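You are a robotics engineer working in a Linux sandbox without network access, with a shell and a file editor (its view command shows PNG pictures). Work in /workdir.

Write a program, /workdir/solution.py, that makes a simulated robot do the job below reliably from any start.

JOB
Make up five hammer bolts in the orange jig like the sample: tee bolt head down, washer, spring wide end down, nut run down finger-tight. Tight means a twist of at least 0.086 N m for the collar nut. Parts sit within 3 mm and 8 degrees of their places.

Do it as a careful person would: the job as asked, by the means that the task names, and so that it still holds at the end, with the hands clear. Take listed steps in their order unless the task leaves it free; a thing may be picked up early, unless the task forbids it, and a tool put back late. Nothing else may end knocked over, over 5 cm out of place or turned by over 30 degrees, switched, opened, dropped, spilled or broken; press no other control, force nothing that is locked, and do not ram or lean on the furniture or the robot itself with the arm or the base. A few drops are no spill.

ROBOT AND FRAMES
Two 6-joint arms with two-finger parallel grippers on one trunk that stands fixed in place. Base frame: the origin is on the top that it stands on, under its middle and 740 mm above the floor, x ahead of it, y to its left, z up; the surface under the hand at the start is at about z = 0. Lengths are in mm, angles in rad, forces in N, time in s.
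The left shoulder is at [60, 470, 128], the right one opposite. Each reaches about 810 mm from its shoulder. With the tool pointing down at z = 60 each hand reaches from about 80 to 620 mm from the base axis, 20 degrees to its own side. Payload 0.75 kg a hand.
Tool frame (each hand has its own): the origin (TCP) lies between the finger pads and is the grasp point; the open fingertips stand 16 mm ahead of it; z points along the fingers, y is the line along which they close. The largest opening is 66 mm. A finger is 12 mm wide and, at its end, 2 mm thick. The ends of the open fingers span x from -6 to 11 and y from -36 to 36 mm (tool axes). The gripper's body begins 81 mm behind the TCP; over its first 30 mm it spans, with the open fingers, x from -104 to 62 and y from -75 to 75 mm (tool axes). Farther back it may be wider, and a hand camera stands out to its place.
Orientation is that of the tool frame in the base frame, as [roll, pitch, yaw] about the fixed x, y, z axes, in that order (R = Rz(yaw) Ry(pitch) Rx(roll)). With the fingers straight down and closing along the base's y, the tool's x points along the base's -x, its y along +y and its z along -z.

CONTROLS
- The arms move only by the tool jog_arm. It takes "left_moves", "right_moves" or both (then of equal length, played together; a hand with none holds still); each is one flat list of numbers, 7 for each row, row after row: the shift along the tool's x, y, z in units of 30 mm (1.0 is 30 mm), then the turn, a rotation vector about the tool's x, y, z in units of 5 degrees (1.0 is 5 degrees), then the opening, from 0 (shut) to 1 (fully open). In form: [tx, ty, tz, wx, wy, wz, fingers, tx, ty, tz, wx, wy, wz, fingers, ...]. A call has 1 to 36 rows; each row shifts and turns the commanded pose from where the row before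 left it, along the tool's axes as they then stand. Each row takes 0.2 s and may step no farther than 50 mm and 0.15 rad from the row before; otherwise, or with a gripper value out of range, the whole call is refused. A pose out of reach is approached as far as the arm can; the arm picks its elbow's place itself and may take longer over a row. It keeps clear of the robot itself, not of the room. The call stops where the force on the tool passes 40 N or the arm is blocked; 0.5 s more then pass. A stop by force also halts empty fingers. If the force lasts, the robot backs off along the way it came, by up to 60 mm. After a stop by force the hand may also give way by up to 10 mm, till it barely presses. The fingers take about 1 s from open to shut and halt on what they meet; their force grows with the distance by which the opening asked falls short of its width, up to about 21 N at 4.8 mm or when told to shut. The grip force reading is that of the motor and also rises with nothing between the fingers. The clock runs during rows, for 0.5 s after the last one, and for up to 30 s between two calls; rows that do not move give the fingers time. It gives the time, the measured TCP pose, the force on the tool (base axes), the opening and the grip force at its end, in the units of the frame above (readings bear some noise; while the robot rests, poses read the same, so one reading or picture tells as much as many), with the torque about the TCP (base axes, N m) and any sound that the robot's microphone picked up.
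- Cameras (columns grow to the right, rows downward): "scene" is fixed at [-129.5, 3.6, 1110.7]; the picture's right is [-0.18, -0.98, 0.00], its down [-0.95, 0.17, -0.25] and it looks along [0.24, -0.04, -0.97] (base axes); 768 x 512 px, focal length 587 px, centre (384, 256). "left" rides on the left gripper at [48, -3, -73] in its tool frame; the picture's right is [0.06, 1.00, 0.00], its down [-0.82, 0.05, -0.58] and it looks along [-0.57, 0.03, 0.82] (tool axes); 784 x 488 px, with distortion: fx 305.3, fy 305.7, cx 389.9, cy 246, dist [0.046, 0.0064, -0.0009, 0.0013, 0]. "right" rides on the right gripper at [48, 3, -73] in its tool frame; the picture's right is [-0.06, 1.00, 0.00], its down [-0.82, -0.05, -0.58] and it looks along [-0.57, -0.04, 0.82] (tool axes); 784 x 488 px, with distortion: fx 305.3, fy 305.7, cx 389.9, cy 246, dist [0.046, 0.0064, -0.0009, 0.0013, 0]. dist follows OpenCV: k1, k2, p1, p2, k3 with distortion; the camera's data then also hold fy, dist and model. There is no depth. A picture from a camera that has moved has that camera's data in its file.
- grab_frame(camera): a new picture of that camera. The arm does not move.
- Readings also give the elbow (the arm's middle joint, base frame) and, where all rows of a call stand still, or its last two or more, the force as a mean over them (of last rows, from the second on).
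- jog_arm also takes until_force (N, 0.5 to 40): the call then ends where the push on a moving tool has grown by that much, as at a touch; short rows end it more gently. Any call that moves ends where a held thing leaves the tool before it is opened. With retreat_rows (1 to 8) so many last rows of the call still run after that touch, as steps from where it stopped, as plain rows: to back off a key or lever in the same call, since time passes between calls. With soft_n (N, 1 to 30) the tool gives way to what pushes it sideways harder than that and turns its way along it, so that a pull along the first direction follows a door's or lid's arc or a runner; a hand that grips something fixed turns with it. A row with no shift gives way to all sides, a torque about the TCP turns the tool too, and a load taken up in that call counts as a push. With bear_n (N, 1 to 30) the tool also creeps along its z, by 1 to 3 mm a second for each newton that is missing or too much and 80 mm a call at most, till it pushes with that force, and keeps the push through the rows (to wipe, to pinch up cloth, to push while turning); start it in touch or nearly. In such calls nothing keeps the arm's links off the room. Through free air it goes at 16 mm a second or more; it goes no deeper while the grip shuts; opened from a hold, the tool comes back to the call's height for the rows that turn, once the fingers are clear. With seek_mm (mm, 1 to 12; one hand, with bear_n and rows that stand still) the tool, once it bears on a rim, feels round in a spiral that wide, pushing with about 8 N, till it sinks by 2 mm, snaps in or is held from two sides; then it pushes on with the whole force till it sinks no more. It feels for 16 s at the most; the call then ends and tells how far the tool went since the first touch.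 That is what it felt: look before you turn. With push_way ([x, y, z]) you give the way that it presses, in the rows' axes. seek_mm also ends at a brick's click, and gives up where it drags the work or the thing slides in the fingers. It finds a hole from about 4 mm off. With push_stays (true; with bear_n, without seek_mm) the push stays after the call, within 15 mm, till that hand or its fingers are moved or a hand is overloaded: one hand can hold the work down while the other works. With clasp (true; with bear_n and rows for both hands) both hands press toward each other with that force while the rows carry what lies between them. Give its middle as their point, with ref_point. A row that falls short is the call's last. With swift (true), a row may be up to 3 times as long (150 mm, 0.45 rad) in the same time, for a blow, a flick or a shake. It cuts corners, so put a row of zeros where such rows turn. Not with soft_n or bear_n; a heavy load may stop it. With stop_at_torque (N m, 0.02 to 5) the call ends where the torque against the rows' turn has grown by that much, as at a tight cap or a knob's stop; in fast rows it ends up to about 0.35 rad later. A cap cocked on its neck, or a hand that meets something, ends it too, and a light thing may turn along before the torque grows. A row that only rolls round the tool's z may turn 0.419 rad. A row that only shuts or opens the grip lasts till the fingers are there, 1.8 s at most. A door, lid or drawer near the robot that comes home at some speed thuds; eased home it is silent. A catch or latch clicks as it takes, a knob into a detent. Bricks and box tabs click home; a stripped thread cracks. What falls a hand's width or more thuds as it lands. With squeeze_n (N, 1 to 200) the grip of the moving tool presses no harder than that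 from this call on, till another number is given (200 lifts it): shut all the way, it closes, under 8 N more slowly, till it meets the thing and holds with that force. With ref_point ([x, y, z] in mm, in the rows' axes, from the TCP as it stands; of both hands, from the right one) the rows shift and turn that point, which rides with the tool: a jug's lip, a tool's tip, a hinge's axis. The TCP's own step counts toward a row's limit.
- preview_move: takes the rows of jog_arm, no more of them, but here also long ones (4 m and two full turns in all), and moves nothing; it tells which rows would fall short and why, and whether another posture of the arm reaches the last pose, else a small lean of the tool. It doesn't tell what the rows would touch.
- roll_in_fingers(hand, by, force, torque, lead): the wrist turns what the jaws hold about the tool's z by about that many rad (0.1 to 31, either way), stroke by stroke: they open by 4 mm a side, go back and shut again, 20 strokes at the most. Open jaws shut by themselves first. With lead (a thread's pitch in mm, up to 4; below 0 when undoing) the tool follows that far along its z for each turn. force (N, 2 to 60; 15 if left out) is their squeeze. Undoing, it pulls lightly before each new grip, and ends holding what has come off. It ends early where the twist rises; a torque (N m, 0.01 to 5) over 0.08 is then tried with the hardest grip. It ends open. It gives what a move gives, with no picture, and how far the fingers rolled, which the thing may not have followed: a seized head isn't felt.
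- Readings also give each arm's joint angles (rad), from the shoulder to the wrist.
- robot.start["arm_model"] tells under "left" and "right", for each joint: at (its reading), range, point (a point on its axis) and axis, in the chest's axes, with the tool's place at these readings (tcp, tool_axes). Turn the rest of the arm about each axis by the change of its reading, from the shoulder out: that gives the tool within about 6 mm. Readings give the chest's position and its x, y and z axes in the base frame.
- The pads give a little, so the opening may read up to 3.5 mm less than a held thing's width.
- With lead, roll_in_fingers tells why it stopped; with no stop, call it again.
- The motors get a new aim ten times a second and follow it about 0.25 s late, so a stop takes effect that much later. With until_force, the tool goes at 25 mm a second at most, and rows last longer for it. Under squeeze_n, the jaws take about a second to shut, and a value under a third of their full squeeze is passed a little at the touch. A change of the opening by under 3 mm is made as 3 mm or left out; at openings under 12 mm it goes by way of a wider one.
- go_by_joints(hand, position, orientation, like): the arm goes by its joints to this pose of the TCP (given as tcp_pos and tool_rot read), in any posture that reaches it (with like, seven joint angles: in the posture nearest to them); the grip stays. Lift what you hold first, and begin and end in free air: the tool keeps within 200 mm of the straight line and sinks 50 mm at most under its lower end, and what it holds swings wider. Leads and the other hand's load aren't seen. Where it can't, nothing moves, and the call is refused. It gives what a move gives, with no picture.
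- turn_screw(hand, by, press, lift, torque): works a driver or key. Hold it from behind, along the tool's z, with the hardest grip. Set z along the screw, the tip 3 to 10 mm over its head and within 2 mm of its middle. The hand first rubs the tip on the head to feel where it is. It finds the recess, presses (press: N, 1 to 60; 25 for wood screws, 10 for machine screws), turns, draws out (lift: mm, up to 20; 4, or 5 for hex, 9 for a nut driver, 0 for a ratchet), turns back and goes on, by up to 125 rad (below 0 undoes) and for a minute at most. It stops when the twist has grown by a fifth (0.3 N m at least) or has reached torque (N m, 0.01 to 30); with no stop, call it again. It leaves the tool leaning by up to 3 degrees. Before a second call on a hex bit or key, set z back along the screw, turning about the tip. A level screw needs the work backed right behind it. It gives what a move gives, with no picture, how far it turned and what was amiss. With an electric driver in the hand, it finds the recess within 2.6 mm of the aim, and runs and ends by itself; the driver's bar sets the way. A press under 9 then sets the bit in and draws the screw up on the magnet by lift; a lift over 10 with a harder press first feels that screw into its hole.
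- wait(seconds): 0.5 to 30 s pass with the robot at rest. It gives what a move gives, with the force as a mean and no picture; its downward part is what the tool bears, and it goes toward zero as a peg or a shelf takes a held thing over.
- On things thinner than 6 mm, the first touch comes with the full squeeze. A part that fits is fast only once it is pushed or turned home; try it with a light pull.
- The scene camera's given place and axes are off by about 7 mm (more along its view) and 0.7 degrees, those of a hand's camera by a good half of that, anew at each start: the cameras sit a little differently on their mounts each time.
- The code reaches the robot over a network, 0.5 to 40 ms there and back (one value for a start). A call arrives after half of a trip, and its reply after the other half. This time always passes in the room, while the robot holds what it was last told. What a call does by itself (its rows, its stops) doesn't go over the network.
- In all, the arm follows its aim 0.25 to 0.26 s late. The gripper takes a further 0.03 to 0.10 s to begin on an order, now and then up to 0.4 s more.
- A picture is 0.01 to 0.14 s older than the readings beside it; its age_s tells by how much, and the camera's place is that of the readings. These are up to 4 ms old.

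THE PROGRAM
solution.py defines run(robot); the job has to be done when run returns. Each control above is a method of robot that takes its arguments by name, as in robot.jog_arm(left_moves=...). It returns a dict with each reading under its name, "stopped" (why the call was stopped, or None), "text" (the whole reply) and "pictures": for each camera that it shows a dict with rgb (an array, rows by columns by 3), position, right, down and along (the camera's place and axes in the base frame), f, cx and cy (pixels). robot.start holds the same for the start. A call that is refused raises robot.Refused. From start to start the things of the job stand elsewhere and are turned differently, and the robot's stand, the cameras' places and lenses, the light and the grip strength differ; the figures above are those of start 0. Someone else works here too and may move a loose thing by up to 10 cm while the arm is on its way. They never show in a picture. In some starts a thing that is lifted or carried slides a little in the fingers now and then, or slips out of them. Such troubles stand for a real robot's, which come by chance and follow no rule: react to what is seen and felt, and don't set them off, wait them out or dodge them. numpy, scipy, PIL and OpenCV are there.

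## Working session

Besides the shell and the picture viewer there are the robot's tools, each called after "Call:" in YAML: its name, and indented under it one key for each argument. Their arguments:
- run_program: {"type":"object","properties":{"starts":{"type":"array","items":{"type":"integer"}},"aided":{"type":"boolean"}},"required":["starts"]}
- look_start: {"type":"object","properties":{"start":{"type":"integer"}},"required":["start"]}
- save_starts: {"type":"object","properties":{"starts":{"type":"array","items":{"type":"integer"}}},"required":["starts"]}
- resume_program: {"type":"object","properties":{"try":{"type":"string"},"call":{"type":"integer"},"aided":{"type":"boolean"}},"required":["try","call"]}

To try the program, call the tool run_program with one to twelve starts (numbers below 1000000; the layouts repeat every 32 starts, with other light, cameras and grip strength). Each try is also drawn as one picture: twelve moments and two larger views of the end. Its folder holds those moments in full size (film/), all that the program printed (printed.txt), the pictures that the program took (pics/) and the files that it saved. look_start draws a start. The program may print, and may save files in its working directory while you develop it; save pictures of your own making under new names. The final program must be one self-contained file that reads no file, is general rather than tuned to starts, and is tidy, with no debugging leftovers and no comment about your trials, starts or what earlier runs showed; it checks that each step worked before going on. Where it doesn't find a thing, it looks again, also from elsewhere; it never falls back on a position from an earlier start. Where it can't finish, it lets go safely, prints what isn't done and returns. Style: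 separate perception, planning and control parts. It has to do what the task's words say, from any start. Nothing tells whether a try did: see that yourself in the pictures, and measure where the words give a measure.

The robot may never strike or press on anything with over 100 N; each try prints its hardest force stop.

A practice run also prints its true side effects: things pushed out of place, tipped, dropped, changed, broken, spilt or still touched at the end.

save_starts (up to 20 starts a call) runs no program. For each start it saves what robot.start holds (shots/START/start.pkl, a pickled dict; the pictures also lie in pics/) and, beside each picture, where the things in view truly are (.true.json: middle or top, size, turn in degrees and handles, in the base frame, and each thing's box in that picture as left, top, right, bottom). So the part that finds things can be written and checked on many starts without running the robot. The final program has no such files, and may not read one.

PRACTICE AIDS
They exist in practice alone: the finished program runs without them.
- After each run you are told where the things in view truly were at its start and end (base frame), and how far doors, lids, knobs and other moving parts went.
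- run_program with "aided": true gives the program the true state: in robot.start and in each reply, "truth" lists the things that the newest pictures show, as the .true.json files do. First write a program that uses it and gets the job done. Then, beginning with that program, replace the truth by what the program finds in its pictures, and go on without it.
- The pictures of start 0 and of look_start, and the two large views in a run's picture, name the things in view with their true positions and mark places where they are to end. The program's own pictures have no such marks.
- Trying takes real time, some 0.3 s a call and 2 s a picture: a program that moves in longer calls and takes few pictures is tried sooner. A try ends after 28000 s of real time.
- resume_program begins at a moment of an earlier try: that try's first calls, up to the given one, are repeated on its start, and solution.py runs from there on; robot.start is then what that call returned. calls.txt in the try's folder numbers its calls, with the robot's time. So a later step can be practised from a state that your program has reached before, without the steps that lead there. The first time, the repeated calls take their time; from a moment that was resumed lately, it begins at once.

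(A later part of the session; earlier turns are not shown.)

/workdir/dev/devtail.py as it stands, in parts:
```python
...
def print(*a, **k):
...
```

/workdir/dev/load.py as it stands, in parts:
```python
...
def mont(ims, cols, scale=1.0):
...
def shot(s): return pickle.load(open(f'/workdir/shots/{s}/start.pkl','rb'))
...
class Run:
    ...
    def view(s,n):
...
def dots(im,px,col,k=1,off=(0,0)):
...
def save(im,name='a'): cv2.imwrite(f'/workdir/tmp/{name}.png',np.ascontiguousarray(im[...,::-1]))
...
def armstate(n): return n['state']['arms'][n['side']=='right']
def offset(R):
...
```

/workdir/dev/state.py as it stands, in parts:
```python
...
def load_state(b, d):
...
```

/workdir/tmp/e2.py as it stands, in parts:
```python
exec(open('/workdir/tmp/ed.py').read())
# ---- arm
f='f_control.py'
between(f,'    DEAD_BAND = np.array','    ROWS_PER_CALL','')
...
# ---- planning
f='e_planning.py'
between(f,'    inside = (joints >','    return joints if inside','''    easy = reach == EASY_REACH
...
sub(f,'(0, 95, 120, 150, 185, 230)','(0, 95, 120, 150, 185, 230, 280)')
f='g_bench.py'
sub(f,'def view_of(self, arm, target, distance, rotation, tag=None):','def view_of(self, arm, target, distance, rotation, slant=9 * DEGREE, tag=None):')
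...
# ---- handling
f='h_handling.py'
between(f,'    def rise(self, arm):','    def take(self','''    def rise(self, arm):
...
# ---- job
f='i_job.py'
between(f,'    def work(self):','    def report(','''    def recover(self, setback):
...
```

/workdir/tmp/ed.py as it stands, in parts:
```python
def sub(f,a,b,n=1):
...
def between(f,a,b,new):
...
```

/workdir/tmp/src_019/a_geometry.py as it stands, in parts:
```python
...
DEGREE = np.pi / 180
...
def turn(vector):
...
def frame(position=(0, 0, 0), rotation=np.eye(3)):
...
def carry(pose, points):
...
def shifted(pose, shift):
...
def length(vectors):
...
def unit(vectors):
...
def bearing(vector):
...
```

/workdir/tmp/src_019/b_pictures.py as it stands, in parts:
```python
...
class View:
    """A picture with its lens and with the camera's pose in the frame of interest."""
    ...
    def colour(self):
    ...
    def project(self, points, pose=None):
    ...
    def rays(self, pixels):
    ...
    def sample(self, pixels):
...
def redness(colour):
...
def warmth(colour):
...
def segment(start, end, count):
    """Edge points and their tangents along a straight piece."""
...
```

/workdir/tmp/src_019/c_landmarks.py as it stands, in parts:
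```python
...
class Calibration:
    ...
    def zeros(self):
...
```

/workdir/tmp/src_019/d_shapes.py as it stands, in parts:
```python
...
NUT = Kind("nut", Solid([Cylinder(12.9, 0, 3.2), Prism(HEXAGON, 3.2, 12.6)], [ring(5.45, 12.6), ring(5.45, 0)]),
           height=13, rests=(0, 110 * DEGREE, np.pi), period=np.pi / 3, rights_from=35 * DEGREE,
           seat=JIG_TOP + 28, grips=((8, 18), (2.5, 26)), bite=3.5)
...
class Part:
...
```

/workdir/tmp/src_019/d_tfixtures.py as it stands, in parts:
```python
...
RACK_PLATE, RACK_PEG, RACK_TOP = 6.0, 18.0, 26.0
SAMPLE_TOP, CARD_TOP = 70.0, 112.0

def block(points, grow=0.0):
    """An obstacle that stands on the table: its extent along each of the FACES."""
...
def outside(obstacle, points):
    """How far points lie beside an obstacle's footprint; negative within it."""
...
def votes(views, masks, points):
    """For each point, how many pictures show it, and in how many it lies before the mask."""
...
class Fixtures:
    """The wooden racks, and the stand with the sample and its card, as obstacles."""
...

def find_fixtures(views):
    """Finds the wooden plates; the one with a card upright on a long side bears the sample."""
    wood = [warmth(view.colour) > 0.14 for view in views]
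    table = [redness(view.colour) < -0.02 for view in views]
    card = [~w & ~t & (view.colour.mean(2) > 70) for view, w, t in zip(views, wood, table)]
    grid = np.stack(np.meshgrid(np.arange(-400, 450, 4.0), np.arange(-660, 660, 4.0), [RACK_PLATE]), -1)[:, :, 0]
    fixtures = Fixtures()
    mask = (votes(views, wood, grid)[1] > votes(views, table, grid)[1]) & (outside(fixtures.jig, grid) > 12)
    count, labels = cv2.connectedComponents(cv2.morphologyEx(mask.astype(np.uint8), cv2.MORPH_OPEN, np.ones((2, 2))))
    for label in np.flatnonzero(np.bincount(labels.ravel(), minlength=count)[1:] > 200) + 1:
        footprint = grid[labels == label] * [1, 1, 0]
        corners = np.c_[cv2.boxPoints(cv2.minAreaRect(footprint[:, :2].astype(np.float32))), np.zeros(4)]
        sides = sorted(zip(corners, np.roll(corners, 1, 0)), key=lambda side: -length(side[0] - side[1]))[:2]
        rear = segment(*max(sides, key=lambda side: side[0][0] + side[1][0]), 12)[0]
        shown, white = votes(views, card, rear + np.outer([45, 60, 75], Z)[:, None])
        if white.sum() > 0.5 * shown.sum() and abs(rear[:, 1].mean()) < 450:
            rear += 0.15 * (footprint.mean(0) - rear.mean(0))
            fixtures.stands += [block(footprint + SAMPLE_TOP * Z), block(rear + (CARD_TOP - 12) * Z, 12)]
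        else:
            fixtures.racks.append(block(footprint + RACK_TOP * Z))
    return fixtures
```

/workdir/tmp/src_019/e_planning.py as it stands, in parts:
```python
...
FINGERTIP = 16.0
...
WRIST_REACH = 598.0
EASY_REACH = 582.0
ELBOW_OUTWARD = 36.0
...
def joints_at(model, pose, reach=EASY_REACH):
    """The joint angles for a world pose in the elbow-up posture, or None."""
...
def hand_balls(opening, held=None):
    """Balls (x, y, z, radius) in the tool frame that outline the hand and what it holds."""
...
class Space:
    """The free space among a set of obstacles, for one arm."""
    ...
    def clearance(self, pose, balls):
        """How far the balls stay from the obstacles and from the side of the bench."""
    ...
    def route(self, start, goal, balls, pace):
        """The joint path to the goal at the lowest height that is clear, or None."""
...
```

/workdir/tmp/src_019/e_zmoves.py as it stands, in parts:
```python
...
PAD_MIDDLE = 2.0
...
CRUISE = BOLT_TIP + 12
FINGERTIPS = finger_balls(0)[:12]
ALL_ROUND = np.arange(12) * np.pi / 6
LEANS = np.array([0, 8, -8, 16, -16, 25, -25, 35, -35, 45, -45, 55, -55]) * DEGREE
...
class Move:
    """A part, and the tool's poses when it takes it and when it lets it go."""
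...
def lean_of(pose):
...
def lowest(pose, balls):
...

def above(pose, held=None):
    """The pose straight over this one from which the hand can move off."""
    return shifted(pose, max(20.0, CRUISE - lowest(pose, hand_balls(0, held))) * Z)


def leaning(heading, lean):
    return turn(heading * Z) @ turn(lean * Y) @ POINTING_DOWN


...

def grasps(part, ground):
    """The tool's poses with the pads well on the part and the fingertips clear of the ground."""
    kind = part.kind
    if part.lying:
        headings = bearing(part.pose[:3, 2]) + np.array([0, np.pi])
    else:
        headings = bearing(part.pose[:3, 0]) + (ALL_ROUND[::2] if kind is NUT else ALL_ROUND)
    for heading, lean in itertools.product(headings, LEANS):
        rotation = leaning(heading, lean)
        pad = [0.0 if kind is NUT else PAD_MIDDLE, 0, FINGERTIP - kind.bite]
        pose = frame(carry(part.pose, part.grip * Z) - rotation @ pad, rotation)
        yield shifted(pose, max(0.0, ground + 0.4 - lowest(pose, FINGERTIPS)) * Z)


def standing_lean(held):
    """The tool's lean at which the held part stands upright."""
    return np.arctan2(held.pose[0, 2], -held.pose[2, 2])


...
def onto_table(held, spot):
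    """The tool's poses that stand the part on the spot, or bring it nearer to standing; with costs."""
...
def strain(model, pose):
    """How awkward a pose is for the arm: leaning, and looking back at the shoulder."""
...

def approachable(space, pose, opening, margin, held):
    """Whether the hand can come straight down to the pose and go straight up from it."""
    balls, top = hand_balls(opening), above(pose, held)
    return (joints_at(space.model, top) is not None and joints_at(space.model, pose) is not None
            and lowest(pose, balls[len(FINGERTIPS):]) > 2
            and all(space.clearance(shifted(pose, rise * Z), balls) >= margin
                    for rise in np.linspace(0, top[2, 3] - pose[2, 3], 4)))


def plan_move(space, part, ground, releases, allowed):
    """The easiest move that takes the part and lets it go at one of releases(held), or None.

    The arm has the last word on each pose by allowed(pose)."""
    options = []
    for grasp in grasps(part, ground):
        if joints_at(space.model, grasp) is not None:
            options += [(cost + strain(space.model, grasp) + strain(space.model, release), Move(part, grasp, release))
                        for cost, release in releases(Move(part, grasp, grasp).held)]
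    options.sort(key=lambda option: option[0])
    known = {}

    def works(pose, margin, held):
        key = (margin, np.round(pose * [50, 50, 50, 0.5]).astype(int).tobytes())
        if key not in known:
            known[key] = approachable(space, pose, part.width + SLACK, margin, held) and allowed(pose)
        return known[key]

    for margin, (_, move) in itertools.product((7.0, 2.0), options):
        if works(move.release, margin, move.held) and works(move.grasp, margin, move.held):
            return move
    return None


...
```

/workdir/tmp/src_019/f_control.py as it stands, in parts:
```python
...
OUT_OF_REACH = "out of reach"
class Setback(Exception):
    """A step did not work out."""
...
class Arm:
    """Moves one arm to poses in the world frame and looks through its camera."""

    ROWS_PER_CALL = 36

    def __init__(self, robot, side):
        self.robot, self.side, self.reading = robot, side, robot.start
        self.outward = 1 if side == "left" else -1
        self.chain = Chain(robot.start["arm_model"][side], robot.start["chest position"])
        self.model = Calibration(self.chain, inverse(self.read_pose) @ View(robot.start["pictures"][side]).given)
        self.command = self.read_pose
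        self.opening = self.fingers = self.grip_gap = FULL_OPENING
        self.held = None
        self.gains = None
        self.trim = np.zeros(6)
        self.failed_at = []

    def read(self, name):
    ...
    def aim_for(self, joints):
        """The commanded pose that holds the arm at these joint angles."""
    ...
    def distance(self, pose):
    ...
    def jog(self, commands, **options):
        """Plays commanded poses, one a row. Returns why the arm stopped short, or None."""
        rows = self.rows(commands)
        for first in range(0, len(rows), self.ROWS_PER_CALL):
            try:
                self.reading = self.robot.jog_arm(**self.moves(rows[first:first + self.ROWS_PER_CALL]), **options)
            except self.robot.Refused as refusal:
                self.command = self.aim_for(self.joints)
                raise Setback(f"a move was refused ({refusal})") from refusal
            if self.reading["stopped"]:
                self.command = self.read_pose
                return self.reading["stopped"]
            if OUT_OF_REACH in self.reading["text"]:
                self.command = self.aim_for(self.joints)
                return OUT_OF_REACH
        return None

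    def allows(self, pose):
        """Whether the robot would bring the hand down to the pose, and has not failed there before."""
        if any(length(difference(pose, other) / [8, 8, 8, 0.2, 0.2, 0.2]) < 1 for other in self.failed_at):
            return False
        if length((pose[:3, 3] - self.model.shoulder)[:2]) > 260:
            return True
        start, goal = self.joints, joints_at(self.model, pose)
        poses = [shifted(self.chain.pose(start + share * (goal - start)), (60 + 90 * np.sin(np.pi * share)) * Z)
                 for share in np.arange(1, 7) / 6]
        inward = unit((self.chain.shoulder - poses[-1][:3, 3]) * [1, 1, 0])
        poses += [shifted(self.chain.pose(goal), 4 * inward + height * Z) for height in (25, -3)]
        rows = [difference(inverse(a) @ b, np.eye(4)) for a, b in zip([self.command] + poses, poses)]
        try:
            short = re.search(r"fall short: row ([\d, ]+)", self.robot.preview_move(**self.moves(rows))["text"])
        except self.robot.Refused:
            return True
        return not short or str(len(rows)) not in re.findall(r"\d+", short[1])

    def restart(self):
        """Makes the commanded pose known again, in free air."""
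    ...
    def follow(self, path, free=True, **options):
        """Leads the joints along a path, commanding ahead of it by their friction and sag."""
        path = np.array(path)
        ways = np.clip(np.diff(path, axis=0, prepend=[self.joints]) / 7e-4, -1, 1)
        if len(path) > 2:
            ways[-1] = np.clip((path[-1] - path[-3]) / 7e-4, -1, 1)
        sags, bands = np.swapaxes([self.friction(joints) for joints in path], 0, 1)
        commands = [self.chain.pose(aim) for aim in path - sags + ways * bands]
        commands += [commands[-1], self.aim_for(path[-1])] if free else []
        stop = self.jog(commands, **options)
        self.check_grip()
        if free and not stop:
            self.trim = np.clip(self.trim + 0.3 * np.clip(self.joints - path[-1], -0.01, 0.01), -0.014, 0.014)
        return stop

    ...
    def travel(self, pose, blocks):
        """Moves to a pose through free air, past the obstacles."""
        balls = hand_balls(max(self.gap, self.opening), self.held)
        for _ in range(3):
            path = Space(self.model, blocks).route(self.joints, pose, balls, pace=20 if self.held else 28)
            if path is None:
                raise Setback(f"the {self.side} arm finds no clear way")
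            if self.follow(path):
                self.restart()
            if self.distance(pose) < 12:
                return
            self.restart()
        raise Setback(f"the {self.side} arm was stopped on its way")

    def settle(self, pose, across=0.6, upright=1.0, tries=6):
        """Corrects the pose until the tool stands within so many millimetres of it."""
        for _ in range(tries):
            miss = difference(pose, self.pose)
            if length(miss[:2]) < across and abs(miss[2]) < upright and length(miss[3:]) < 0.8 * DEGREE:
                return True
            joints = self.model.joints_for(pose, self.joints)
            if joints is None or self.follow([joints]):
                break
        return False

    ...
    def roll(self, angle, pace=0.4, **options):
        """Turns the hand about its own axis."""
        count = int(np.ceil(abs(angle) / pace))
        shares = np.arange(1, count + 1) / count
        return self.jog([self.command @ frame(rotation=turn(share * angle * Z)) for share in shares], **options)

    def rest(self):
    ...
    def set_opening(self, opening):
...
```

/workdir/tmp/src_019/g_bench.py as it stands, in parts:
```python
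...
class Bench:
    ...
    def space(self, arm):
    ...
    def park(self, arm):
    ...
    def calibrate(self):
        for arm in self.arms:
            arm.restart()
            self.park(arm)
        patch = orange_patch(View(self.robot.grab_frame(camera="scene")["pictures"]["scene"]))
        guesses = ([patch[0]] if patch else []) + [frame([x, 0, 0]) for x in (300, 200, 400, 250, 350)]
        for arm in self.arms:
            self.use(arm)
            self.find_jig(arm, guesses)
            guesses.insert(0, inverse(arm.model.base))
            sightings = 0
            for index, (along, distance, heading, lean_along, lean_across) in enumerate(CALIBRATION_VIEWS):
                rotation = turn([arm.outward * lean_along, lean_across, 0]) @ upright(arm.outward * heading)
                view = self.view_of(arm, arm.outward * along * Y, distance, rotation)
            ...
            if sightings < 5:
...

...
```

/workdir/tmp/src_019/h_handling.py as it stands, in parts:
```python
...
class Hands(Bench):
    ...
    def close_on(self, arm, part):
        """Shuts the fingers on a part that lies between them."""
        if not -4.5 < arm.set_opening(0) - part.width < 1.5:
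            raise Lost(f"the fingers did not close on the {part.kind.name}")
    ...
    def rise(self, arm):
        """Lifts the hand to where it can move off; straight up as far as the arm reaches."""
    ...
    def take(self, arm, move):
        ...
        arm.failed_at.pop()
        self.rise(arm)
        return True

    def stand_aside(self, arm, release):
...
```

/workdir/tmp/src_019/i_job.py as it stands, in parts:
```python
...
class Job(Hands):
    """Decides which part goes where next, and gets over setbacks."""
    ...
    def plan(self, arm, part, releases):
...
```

```bash
cd /workdir; cat > tmp/v1.py <<'E'
exec(open('/workdir/dev/load.py').read())
for r,a,b in (('019_start25',960,1010),('019_start22',940,970),('019_start1',840,925),('019_start2',760,785)):
    R=Run(r)
    for n in R.notes:
        if a<=n['call']<=b: print(r,n['call'],n['side'][0],n['tag'],(armstate(n)['trim']*1e3).round(),n['tool'][:3,3].round(1))
E
python3 tmp/v1.py; sed -n 120,206p src/c_landmarks.py
```

```text
019_start25 964 r aside [ -2.  -4.  -8.   8.  -4. -10.] [-117.6   25.1   43.4]
019_start25 969 r stood [ -1. -10.  -4.   2.  -5.  -8.] [-118.    25.6   99.1]
019_start25 972 l hover [  6.   3. -11.  14.  13.  -9.] [-116.6   22.2   97.4]
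019_start25 980 l low [  8.  -2. -14.  14.  12.  -9.] [-121.1   24.4   21.1]
019_start25 989 l over [  7.   1. -13.  14.  11.  -9.] [ -2.  127.9  95.7]
019_start25 1007 l aside [ 2.  1. -4.  8.  7. -5.] [-156.5  -49.2   33.8]
019_start22 943 r low [ -3. -14.  -7.  14.   2. -11.] [ 106.5 -189.5   20.3]
019_start22 948 r aside [ -1. -14.  -4.   8.  -1.  -6.] [-177.1   24.6   41.3]
019_start22 953 r stood [ -1. -14.  -1.   2.  -2.  -3.] [-176.7   24.    96.7]
019_start22 956 l hover [ 0. -8. -3. -1.  2. 14.] [-174.2   19.7  100.5]
019_start22 968 l None [ -1.   0. -12.  -7.   5.  11.] [-276.   229.9  236.2]
019_start22 970 l None [-2.  0. -9. -5.  3.  8.] [-188.6  227.6  241.7]
019_start1 844 r turned [  4. -14.  -1.  -2.  -6.   2.] [-0.4 -0.6 77. ]
019_start1 856 r turned [  3. -14.   2.  -3.  -6.   0.] [ 0.  -0.  77.6]
019_start1 874 r stack [  4. -11.   6.  -2.  -9.   2.] [-80.2 -18.8  92.7]
019_start1 878 r turned [ 4. -6.  2. -1. -3.  1.] [-0.3 -1.8 70.1]
019_start1 892 r turned [-2. -3.  2.  0.  0. -2.] [-0.3  0.7 75.1]
019_start1 907 r turned [-1. -3. -2.  1.  2. -1.] [-0.2  0.6 73.8]
019_start1 910 r stack2 [-1. -9. -3.  1.  1. -7.] [-79.  -17.2 104.4]
019_start1 913 r hover [-1. -6. -6.  4.  4. -7.] [ 248.9 -128.7  101.5]
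019_start1 925 r None [ -2.  -2. -11.  11.  11. -11.] [-251.1 -221.7  242.1]
019_start2 767 r turned [ -1. -14.  -7.   1.   4.  -7.] [-0.2  0.5 74.9]
019_start2 770 r stack2 [ -1. -14.  -5.  -0.   1. -13.] [-83.2 -26.3  97.9]
019_start2 773 r hover [ -0. -11.  -8.   3.   4. -10.] [ 249.5 -169.8   95.2]
019_start2 785 r None [  3.  10. -11.   8.  11.  -1.] [-253.3 -229.7  247.5]


def cross_matrix(vector):
    return np.cross(np.eye(3), vector)


class Calibration:
    """Where an arm's tool and camera truly are for given joint readings.

    The unknowns are the pose of the arm's foot, the zero of each joint beyond
    the first, and the camera's seat on the hand."""

    SPREAD = np.r_[40, 40, 1.5, np.array([0.35, 0.35, 4, 0.8, 0.8, 3.5, 3.5, 3.5]) * DEGREE,
                   3.5, 3.5, 3.5, [0.22 * DEGREE] * 3]
    JIG_NOISE = np.array([0.2] * 3 + [0.06 * DEGREE] * 3)
    FINGER_NOISE = np.array([0.3] * 3 + [0.15 * DEGREE] * 3)

    def __init__(self, chain, seat):
        self.chain, self.given_seat = chain, seat
        self.foot = frame(chain.shoulder * [1, 1, 0])
        self.anchor(np.eye(4))

    def anchor(self, jig):
        """Starts afresh from a rough pose of the jig in the base frame."""
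        self.given_foot = inverse(jig) @ self.foot
        self.values = np.zeros(len(self.SPREAD))
        self.covariance = np.diag(self.SPREAD ** 2)
        self.sightings = []

    @property
    def base(self):
        return nudged(self.given_foot, self.values[:6]) @ inverse(self.foot)

    @property
    def zeros(self):
        return np.r_[0, self.values[6:11]]

    @property
    def seat(self):
        return nudged(self.given_seat, self.values[11:])

    @property
    def shoulder(self):
        return carry(self.base, self.chain.shoulder)

    def tool(self, joints):
        return self.base @ self.chain.pose(joints + self.zeros)

    def joints_for(self, pose, seed):
        joints = self.chain.solve(inverse(self.base) @ pose, seed + self.zeros)
        return None if joints is None else joints - self.zeros

    def camera(self, joints):
        """The camera's pose and its Jacobian; in the tool frame if there are no joints."""
        if joints is None:
            return self.seat, np.eye(6, len(self.SPREAD), 11)
        base = self.base
        tool, by_joints = self.chain.forward(joints + self.zeros)
        tool = base @ tool
        camera = tool @ self.seat
        by_foot, by_tool = np.eye(6), np.eye(6)
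        by_foot[:3, 3:] = -cross_matrix(camera[:3, 3] - carry(base, self.foot[:3, 3]))
        by_tool[:3, 3:] = -cross_matrix(camera[:3, 3] - tool[:3, 3])
        by_joints = by_tool @ np.kron(np.eye(2), base[:3, :3]) @ by_joints
        return camera, np.hstack([by_foot, by_joints[:, 1:], np.kron(np.eye(2), tool[:3, :3])])

    def doubt(self, joints, point):
        """How many millimetres a world point may lie from where the camera is thought to see it."""
        camera, jacobian = self.camera(joints)
        jacobian = jacobian[:3] - cross_matrix(point - camera[:3, 3]) @ jacobian[3:]
        return np.sqrt(np.trace(jacobian @ self.covariance @ jacobian.T))

    def add(self, joints, pose, information):
        """Takes in a measured pose of the camera, in the tool frame if there are no joints."""
        noise = np.diag((self.FINGER_NOISE if joints is None else self.JIG_NOISE) ** 2)
        self.sightings.append((joints, pose, information @ np.linalg.inv(np.eye(6) + noise @ information)))
        for _ in range(4 if len(self.sightings) < 12 else 1):
            system, pull = np.diag(self.SPREAD ** -2.0), -self.values / self.SPREAD ** 2
            for joints, pose, weight in self.sightings:
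                camera, jacobian = self.camera(joints)
                miss = difference(pose, camera)
                if len(self.sightings) >= 12:
                    weight = weight / (1 + miss @ weight @ miss / 40)
                system += jacobian.T @ weight @ jacobian
                pull += jacobian.T @ weight @ miss
            self.covariance = np.linalg.inv(system)
            self.values = self.values + self.covariance @ pull
```

```bash
cd /workdir; python3 - <<'E'
exec(open('/workdir/dev/load.py').read())
R=Run('019_start3')
for nm,k,o in R.log:
    if o.get('stopped'): print(o['stopped']);break
E
cat > tmp/m1.py <<'E'
exec(open('/workdir/dev/load.py').read())
class FR:
    def __init__(s,start): s.start=start
def bench(run,call):
    R=Run(run);b=Job(FR(dict(R.start,pictures={c:dict(p,rgb=np.zeros((488,784,3),np.uint8)) for c,p in R.start['pictures'].items()})))
    n=[n for n in R.notes if n['call']<=call][-1];load_state(b,n['state'])
    for a in b.arms: a.allows=lambda p:True
    return R,b
if __name__=='__main__':
    R,b=bench('019_start8',875);off=offset(R)
    print([np.round(s[[0,4,8,12,16]]) for s in b.fixtures.stands])
    spot=np.array([-160,20,0.])
    for y in range(-200,21,30):
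        row=''
        for x in range(545,660,18):
            for yaw in (0,20,40):
                p=Part(NUT,frame(np.array([x,y,0])+off,turn(yaw*DEGREE*Z)),.7);b.loose=[p]
                m=b.plan(b.arms[1],p,lambda h:onto_table(h,spot))
                row+=str(int(lean_of(m.grasp)/DEGREE/10)) if m else '.'
            row+=' '
        print(y,row)
E
time python3 tmp/m1.py
```

```text
stopped in row 12 (right hand): the torque grew by the amount asked; the commanded pose is now the measured one
[array([ 232.,  104., -144.,   96.,   70.]), array([ 237.,  108., -213.,  100.,  112.])]
-200 000 101 111 111 222 322 333 
-170 221 212 324 334 232 342 433 
-140 333 433 43. 43. 44. 3.. 4.3 
-110 ... ... ... ... ... ... 4.. 
-80 ... ... ... ... ... ... ... 
-50 ... ... ... ... ... ... ... 
-20 ... ... ... ... ... ... ... 
10 ... ... ... ... ... ... ... 
real	1m29.876s
user	1m29.865s
sys	0m0.185s
```

```bash
cd /workdir; cat > tmp/m2.py <<'E'
exec(open('/workdir/dev/load.py').read())
ims=[]
for s in range(32):
    st=shot(s);v=View(st['pictures']['scene'])
    g=np.stack(np.meshgrid(np.arange(230,-500,-2.),np.arange(700,380,-2.),[6.]),-1)[:,:,0][...,[1,0,2]]
    px=v.project(g.reshape(-1,3)).reshape(g.shape[:2]+(2,)).astype(np.float32)
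    im=cv2.remap(v.rgb,px[...,0],px[...,1],cv2.INTER_CUBIC)
    a=np.linspace(0,1.4,30);cv2.polylines(im,[np.int32(np.c_[(230-(-470+600*np.sin(a)))/2,(700-(60+600*np.cos(a)))/2])],False,(255,0,0),1)
    cv2.putText(im,str(s),(3,14),0,.5,(255,255,0),1);ims.append(im)
save(mont(ims,4))
E
python3 tmp/m2.py
```

```text
(no output)
```

View /workdir/tmp/a.png

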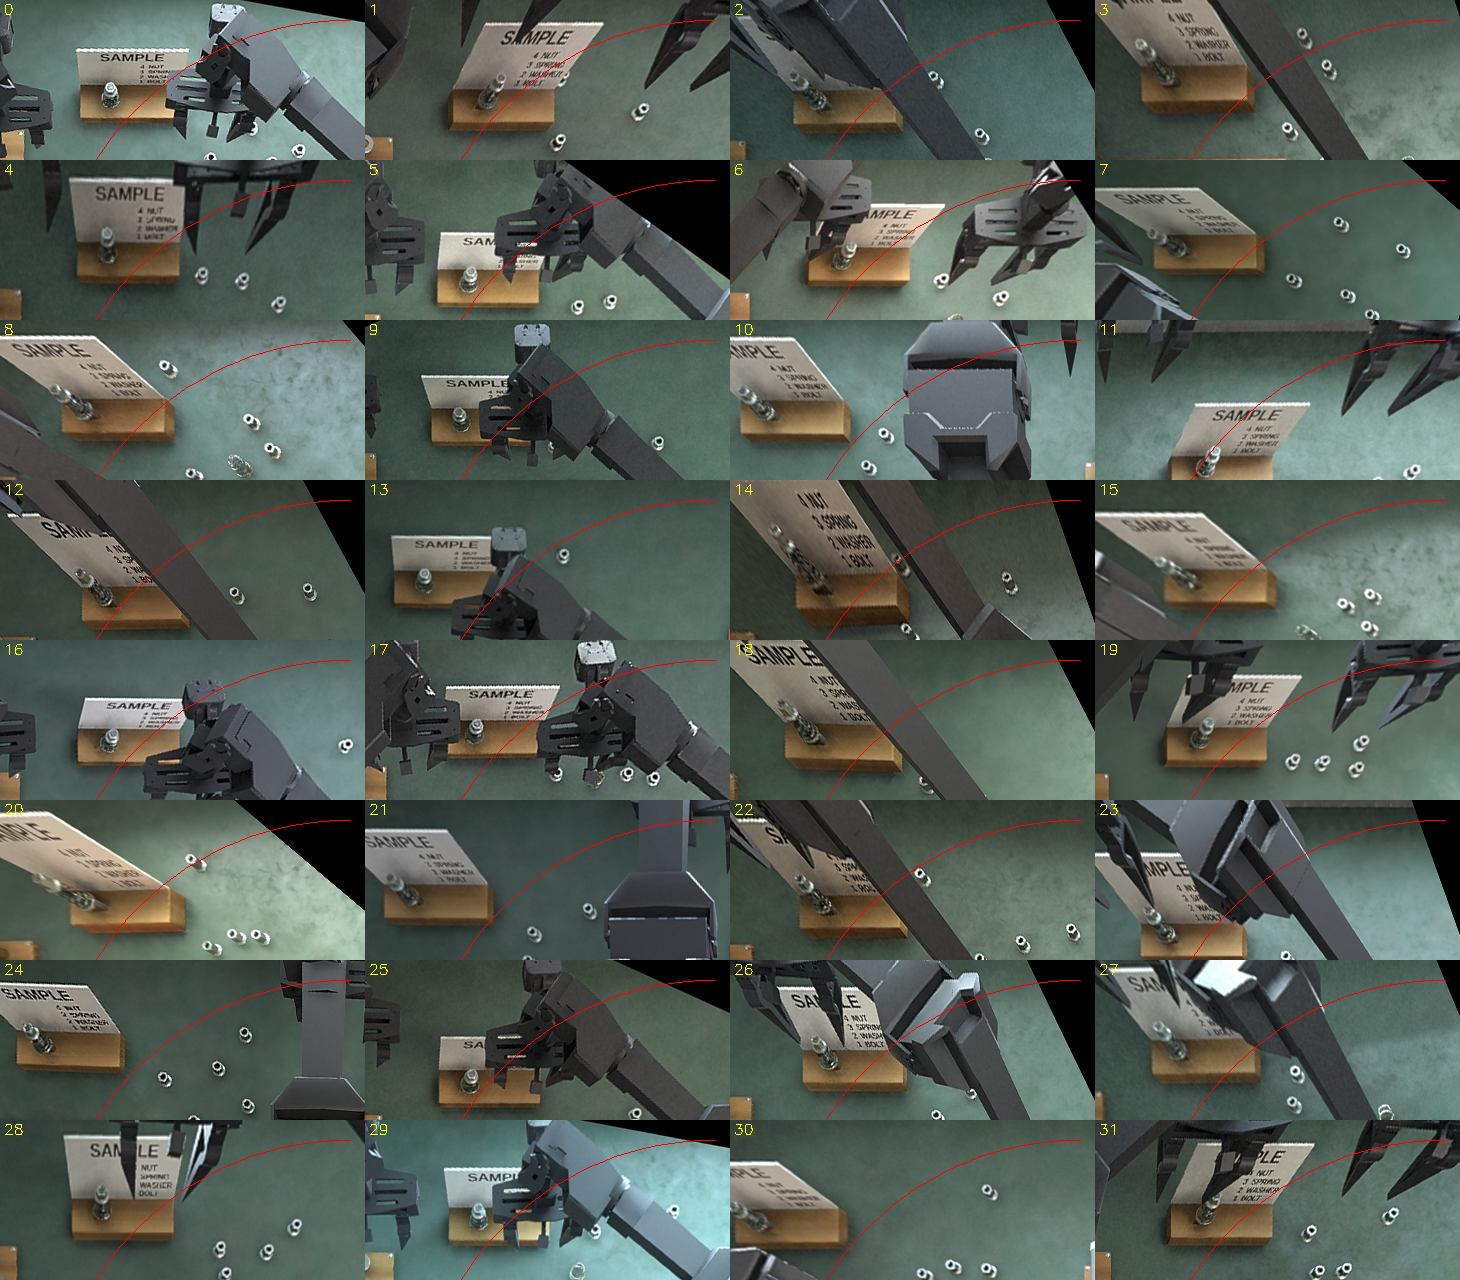

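```bash
cd /workdir; cat > tmp/m3.py <<'E'
exec(open('/workdir/dev/load.py').read())
R=Run('019_start8');ims=[]
def box(im,v,lo,hi,col,k=1):
    C=np.array(list(itertools.product(*zip(lo,hi))),float)
    for a,b in itertools.combinations(C,2):
        if (a!=b).sum()==1: dots(im,v.project(segment(a,b,24)[0]),col)
cands=[n for n in R.notes if 876<n['call']<1000 and n['pose'][0,3]>-30]
cands.sort(key=lambda n:length(n['pose'][:2,3]-[190,-120]))
for n in [cands[0],cands[4],cands[9],[n for n in cands if n['side']=='left'][0]]:
    v=R.view(n);im=v.rgb.copy();box(im,v,(150,-100,0),(210,100,20),(255,0,0));box(im,v,(205,-100,20),(206,100,105),(0,0,255));print(v.eye)
    c=np.clip(v.project([190,0,40]).astype(int)-[200,170],0,v.size-[400,340]);ims.append(im[c[1]:c[1]+340,c[0]:c[0]+400])
save(mont(ims,2,1.5))
E
python3 tmp/m3.py
```

```text
[ 119.46 -193.12  317.49]
[  58.99 -194.94  327.5 ]
[113.34 257.48 314.85]
[117.19 240.39 315.16]
```

View /workdir/tmp/a.png

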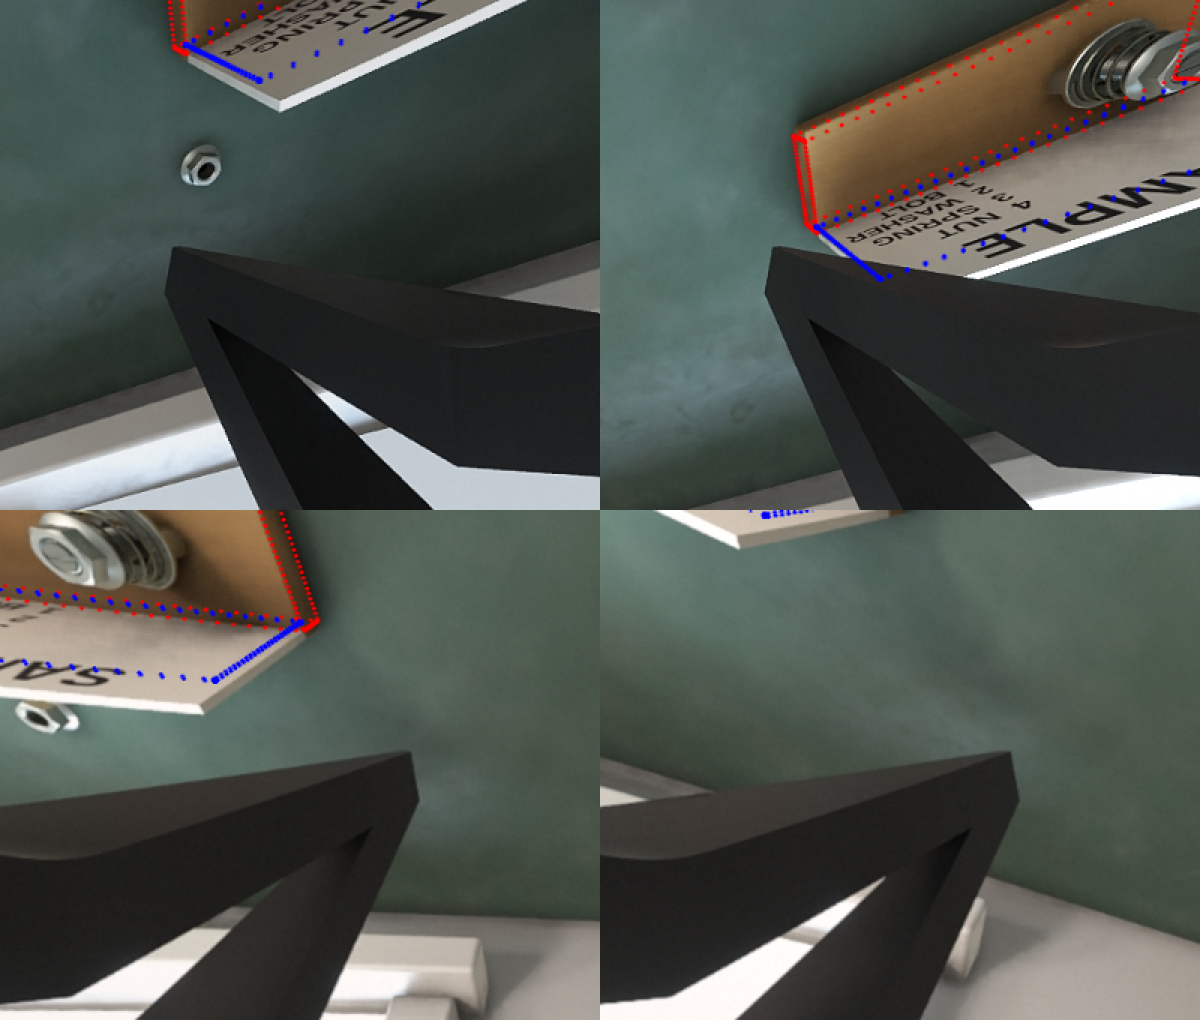

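```bash
cd /workdir; cat >> tmp/m3.py <<'E'
V=[R.view(n) for n in [cands[0],cands[4],cands[9],[n for n in cands if n['side']=='left'][0]]]
def ray(i,x,y):
    v=V[i];c=np.clip(v.project([190,0,40]).astype(int)-[200,170],0,v.size-[400,340]);return v.eye,unit(v.rays(c+(np.array([x%600,y%510])+.5)/1.5-.5)[0])
for name,r in (('A top',ray(0,280,100)),('A top back',ray(0,281,111)),('A foot',ray(0,189,58)),('B top',ray(2,200,704)),('B back',ray(2,203,714)),('B2',ray(3,737,539))):
    e,d=r;print(name,[ (e+d*(np.sign(e[1])*y-e[1])/d[1]).round() for y in (94,97,100)])
E
python3 tmp/m3.py | tail -6
```

```text
A top [array([215., -94., 110.]), array([212., -97., 116.]), array([ 209., -100.,  122.])]
A top back [array([219., -94., 111.]), array([216., -97., 117.]), array([ 213., -100.,  123.])]
A foot [array([217., -94.,   5.]), array([214., -97.,  15.]), array([ 211., -100.,   24.])]
B top [array([214.,  94., 112.]), array([212.,  97., 116.]), array([210., 100., 120.])]
B back [array([217.,  94., 114.]), array([215.,  97., 117.]), array([213., 100., 121.])]
B2 [array([215.,  94., 112.]), array([213.,  97., 116.]), array([211., 100., 120.])]
```

```bash
cd /workdir; cat > tmp/e3.py <<'E'
exec(open('/workdir/tmp/ed.py').read())
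f='d_tfixtures.py'
sub(f,'SAMPLE_TOP, CARD_TOP = 70.0, 112.0','STAND_TOP, SAMPLE_TOP, CARD_TOP = 20.0, 73.0, 121.0')
between(f,'def find_fixtures(',None,'''def rear_side(footprint):
    """Points along that long side of a plate which lies farther from the robot."""
    corners = np.c_[cv2.boxPoints(cv2.minAreaRect(footprint[:, :2].astype(np.float32))), np.zeros(4)]
    sides = sorted(zip(corners, np.roll(corners, 1, 0)), key=lambda side: -length(side[0] - side[1]))[:2]
    return segment(*max(sides, key=lambda side: side[0][0] + side[1][0]), 50)[0]


def find_fixtures(views):
    """Finds the wooden plates; the one with a card upright on a long side bears the sample."""
    wood = [warmth(view.colour) > 0.14 for view in views]
    table = [redness(view.colour) < -0.02 for view in views]
    card = [~w & ~t & (view.colour.mean(2) > 70) for view, w, t in zip(views, wood, table)]

    def wooden(points):
        return votes(views, wood, points)[1] > votes(views, table, points)[1]

    grid = np.stack(np.meshgrid(np.arange(-400, 450, 4.0), np.arange(-660, 660, 4.0), [0]), -1)[:, :, 0]
    fixtures = Fixtures()
    mask = wooden(grid + RACK_PLATE * Z) & (outside(fixtures.jig, grid) > 12)
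    count, labels = cv2.connectedComponents(cv2.morphologyEx(mask.astype(np.uint8), cv2.MORPH_OPEN, np.ones((2, 2))))
    for label in np.flatnonzero(np.bincount(labels.ravel(), minlength=count)[1:] > 200) + 1:
        footprint = grid[labels == label]
        rear = rear_side(footprint)
        shown, white = votes(views, card, rear + np.outer([45, 60, 75], Z)[:, None])
        if white.sum() > 0.5 * shown.sum() and abs(rear[:, 1].mean()) < 450:
            footprint = footprint[wooden(footprint + STAND_TOP * Z)]
            fixtures.stands += [block(footprint + SAMPLE_TOP * Z), block(rear_side(footprint) + (CARD_TOP - 6) * Z, 6)]
        else:
            fixtures.racks.append(block(footprint + RACK_TOP * Z))
    return fixtures
''')
f='e_zmoves.py'
between(f,'def above(','def leaning(','''def above(pose, held=None):
    """The pose over this one from which the hand can move off; a hand that leans much also draws back."""
    back = 0.6 * pose[:3, 2] * [-1, -1, 0] * (lean_of(pose) > 0.5)
    return shifted(pose, max(20.0, CRUISE - lowest(pose, hand_balls(0, held))) * (Z + back))


''')
between(f,'def grasps(','def standing_lean','''def grasps(part, ground):
    """The tool's poses with the pads well on the part and the fingertips clear of the ground; with costs."""
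    kind = part.kind
    if part.lying:
        headings = [(0, bearing(part.pose[:3, 2]) + spin) for spin in (0, np.pi)]
    else:
        usual = ALL_ROUND[::2] if kind is NUT else ALL_ROUND
        spins = [(0, spin) for spin in usual] + [(8, spin) for spin in ALL_ROUND + np.pi / 12]
        headings = [(cost, bearing(part.pose[:3, 0]) + spin) for cost, spin in spins]
    for (cost, heading), lean in itertools.product(headings, LEANS):
        rotation = leaning(heading, lean)
        pad = [0.0 if kind is NUT else PAD_MIDDLE, 0, FINGERTIP - kind.bite]
        pose = frame(carry(part.pose, part.grip * Z) - rotation @ pad, rotation)
        yield cost, shifted(pose, max(0.0, ground + 0.4 - lowest(pose, FINGERTIPS)) * Z)


''')
between(f,'def approachable(','def plan_move(','''def approachable(space, pose, opening, margin, held):
    """Whether the hand can come down to the pose and go up from it."""
    balls, top = hand_balls(opening), above(pose, held)
    return (lowest(pose, balls[len(FINGERTIPS):]) > 2
            and all(space.clearance(shifted(pose, share * (top - pose)[:3, 3]), balls) >= margin
                    for share in np.linspace(0, 1, 4))
            and joints_at(space.model, top) is not None and joints_at(space.model, pose) is not None)


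''')
between(f,'    options = []\n    for grasp in grasps','    known = {}','''    options = []
    for effort, grasp in grasps(part, ground):
        if joints_at(space.model, grasp) is not None:
            effort += strain(space.model, grasp)
            options += [(effort + cost + strain(space.model, release), Move(part, grasp, release))
                        for cost, release in releases(Move(part, grasp, grasp).held)]
    options.sort(key=lambda option: option[0])
''')
sub(f,'if works(move.release, margin, move.held) and works(move.grasp, margin, move.held):','if works(move.grasp, margin, move.held) and works(move.release, margin, move.held):')
sub('e_planning.py','EASY_REACH = 582.0','EASY_REACH = 586.0')
f='f_control.py'
sub(f,'        self.failed_at = []\n','        self.adrift = True\n        self.failed_at = []\n')
sub(f,'''                self.command = self.aim_for(self.joints)
                raise Setback''','''                self.lose_command()
                raise Setback''')
between(f,'            if self.reading["stopped"]:\n                self.command','    def allows(','''            if self.reading["stopped"] or OUT_OF_REACH in self.reading["text"]:
                self.lose_command()
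                return self.reading["stopped"] or OUT_OF_REACH
        return None

    def lose_command(self):
        """After a stop, the robot's commanded pose is only known roughly."""
        self.command, self.adrift = self.aim_for(self.joints), True

''')
sub(f,'''        self.command = self.aim_for(self.joints)
        with contextlib''','''        self.command, self.adrift = self.aim_for(self.joints), False
        with contextlib''')
between(f,'        for _ in range(3):\n            path = Space','    def settle(','''        for _ in range(3):
            if self.adrift:
                self.restart()
            path = Space(self.model, blocks).route(self.joints, pose, balls, pace=20 if self.held else 28)
            if path is None:
                raise Setback(f"the {self.side} arm finds no clear way")
            if not self.follow(path) and self.distance(pose) < 12:
                return
            self.adrift = True
        raise Setback(f"the {self.side} arm was stopped on its way")

''')
sub(f,'''        return self.jog([self.command @ frame(rotation=turn(share * angle * Z)) for share in shares], **options)
''','''        origin, begin = self.command, self.wrist
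        stop = self.jog([origin @ frame(rotation=turn(share * angle * Z)) for share in shares], **options)
        if stop:
            self.command = origin @ frame(rotation=turn((self.wrist - begin) * Z))
        return stop
''')
sub(f,'self.trim = np.clip(self.trim + 0.3 * np.clip(self.joints - path[-1], -0.01, 0.01), -0.014, 0.014)','''learnt = self.trim + 0.3 * np.clip(self.joints - path[-1], -0.01, 0.01)
            self.trim = np.clip(learnt, -self.MOST_TRIM, self.MOST_TRIM)''')
sub(f,'    ROWS_PER_CALL = 36\n','    ROWS_PER_CALL = 36\n    MOST_TRIM = np.array([5, 16, 16, 5, 6, 6]) * 1e-3\n')
sub('g_bench.py','            arm.restart()\n            self.park(arm)','            self.park(arm)')
sub('i_job.py','        self.rise(arm)\n        arm.restart()\n','        self.rise(arm)\n')
sub('h_handling.py','if not -4.5 < arm.set_opening(0) - part.width < 1.5:','if not -4.5 < arm.set_opening(0) - part.width < 2.5:')
E
python3 tmp/e3.py; cat > tmp/m4.py <<'E'
exec(open('/workdir/tmp/m1.py').read().split("if __name__")[0])
def survey_views(R):
    c=int([l for l in open(R.dir+'/notes.txt') if 'SURVEY' in l][0].split()[0])
    N=[n for n in R.notes if n['call']<=c];k=max(i for i,n in enumerate(N) if len(n['state']['arms'][1]['model']['sightings'])<len(N[-1]['state']['arms'][1]['model']['sightings']))
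    return [R.view(n) for n in N[k+1:]]
if __name__=='__main__':
  for r in ('019_start1','019_start3','019_start22','019_start10','019_start2','019_start25','018_start6','018_start7','019_start8'):
    R=Run(r);V=survey_views(R);F=find_fixtures(V);print(r,len(V),[np.round(s[[0,4,8,12]]) for s in F.stands],len(F.racks))
  R,b=bench('019_start8',875);off=offset(R);b.fixtures=F
  spot=np.array([-160,20,0.])
  for y in range(-140,-40,30):
    row=''
    for x in range(545,660,24):
        for yaw in (0,20,40):
            p=Part(NUT,frame(np.array([x,y,0])+off,turn(yaw*DEGREE*Z)),.7);b.loose=[p]
            m=b.plan(b.arms[1],p,lambda h:onto_table(h,spot))
            row+=str(int(lean_of(m.grasp)/DEGREE/10)) if m else '.'
        row+=' '
    print(y,row)
E
time python3 tmp/m4.py
```

```text
019_start1 12 [array([ 208.,  104., -148.,   96.]), array([ 214.,  108., -202.,  100.])] 3
019_start3 12 [array([ 208.,  104., -148.,   96.]), array([ 214.,  108., -202.,  100.])] 3
019_start22 12 [array([ 208.,  104., -148.,   96.]), array([ 214.,  108., -202.,  100.])] 3
019_start10 12 [array([ 208.,  100., -144.,   96.]), array([ 214.,  104., -202.,  100.])] 3
019_start2 12 [array([ 208.,  104., -148.,   96.]), array([ 214.,  108., -202.,  100.])] 3
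019_start25 12 [array([ 208.,  104., -144.,   96.]), array([ 214.,  108., -202.,  100.])] 3
018_start6 12 [array([ 208.,  104., -144.,   96.]), array([ 214.,  108., -202.,  100.])] 3
018_start7 12 [array([ 208.,  104., -148.,   96.]), array([ 214.,  108., -202.,  100.])] 3
019_start8 12 [array([ 208.,  104., -144.,   96.]), array([ 214.,  108., -202.,  100.])] 2
-140 343 433 444 333 333 
-110 ... ..4 ... 344 343 
-80 ... ... ... 44. 44. 
-50 ... ... ... ... ... 
real	0m30.688s
user	0m29.494s
sys	0m1.057s
```

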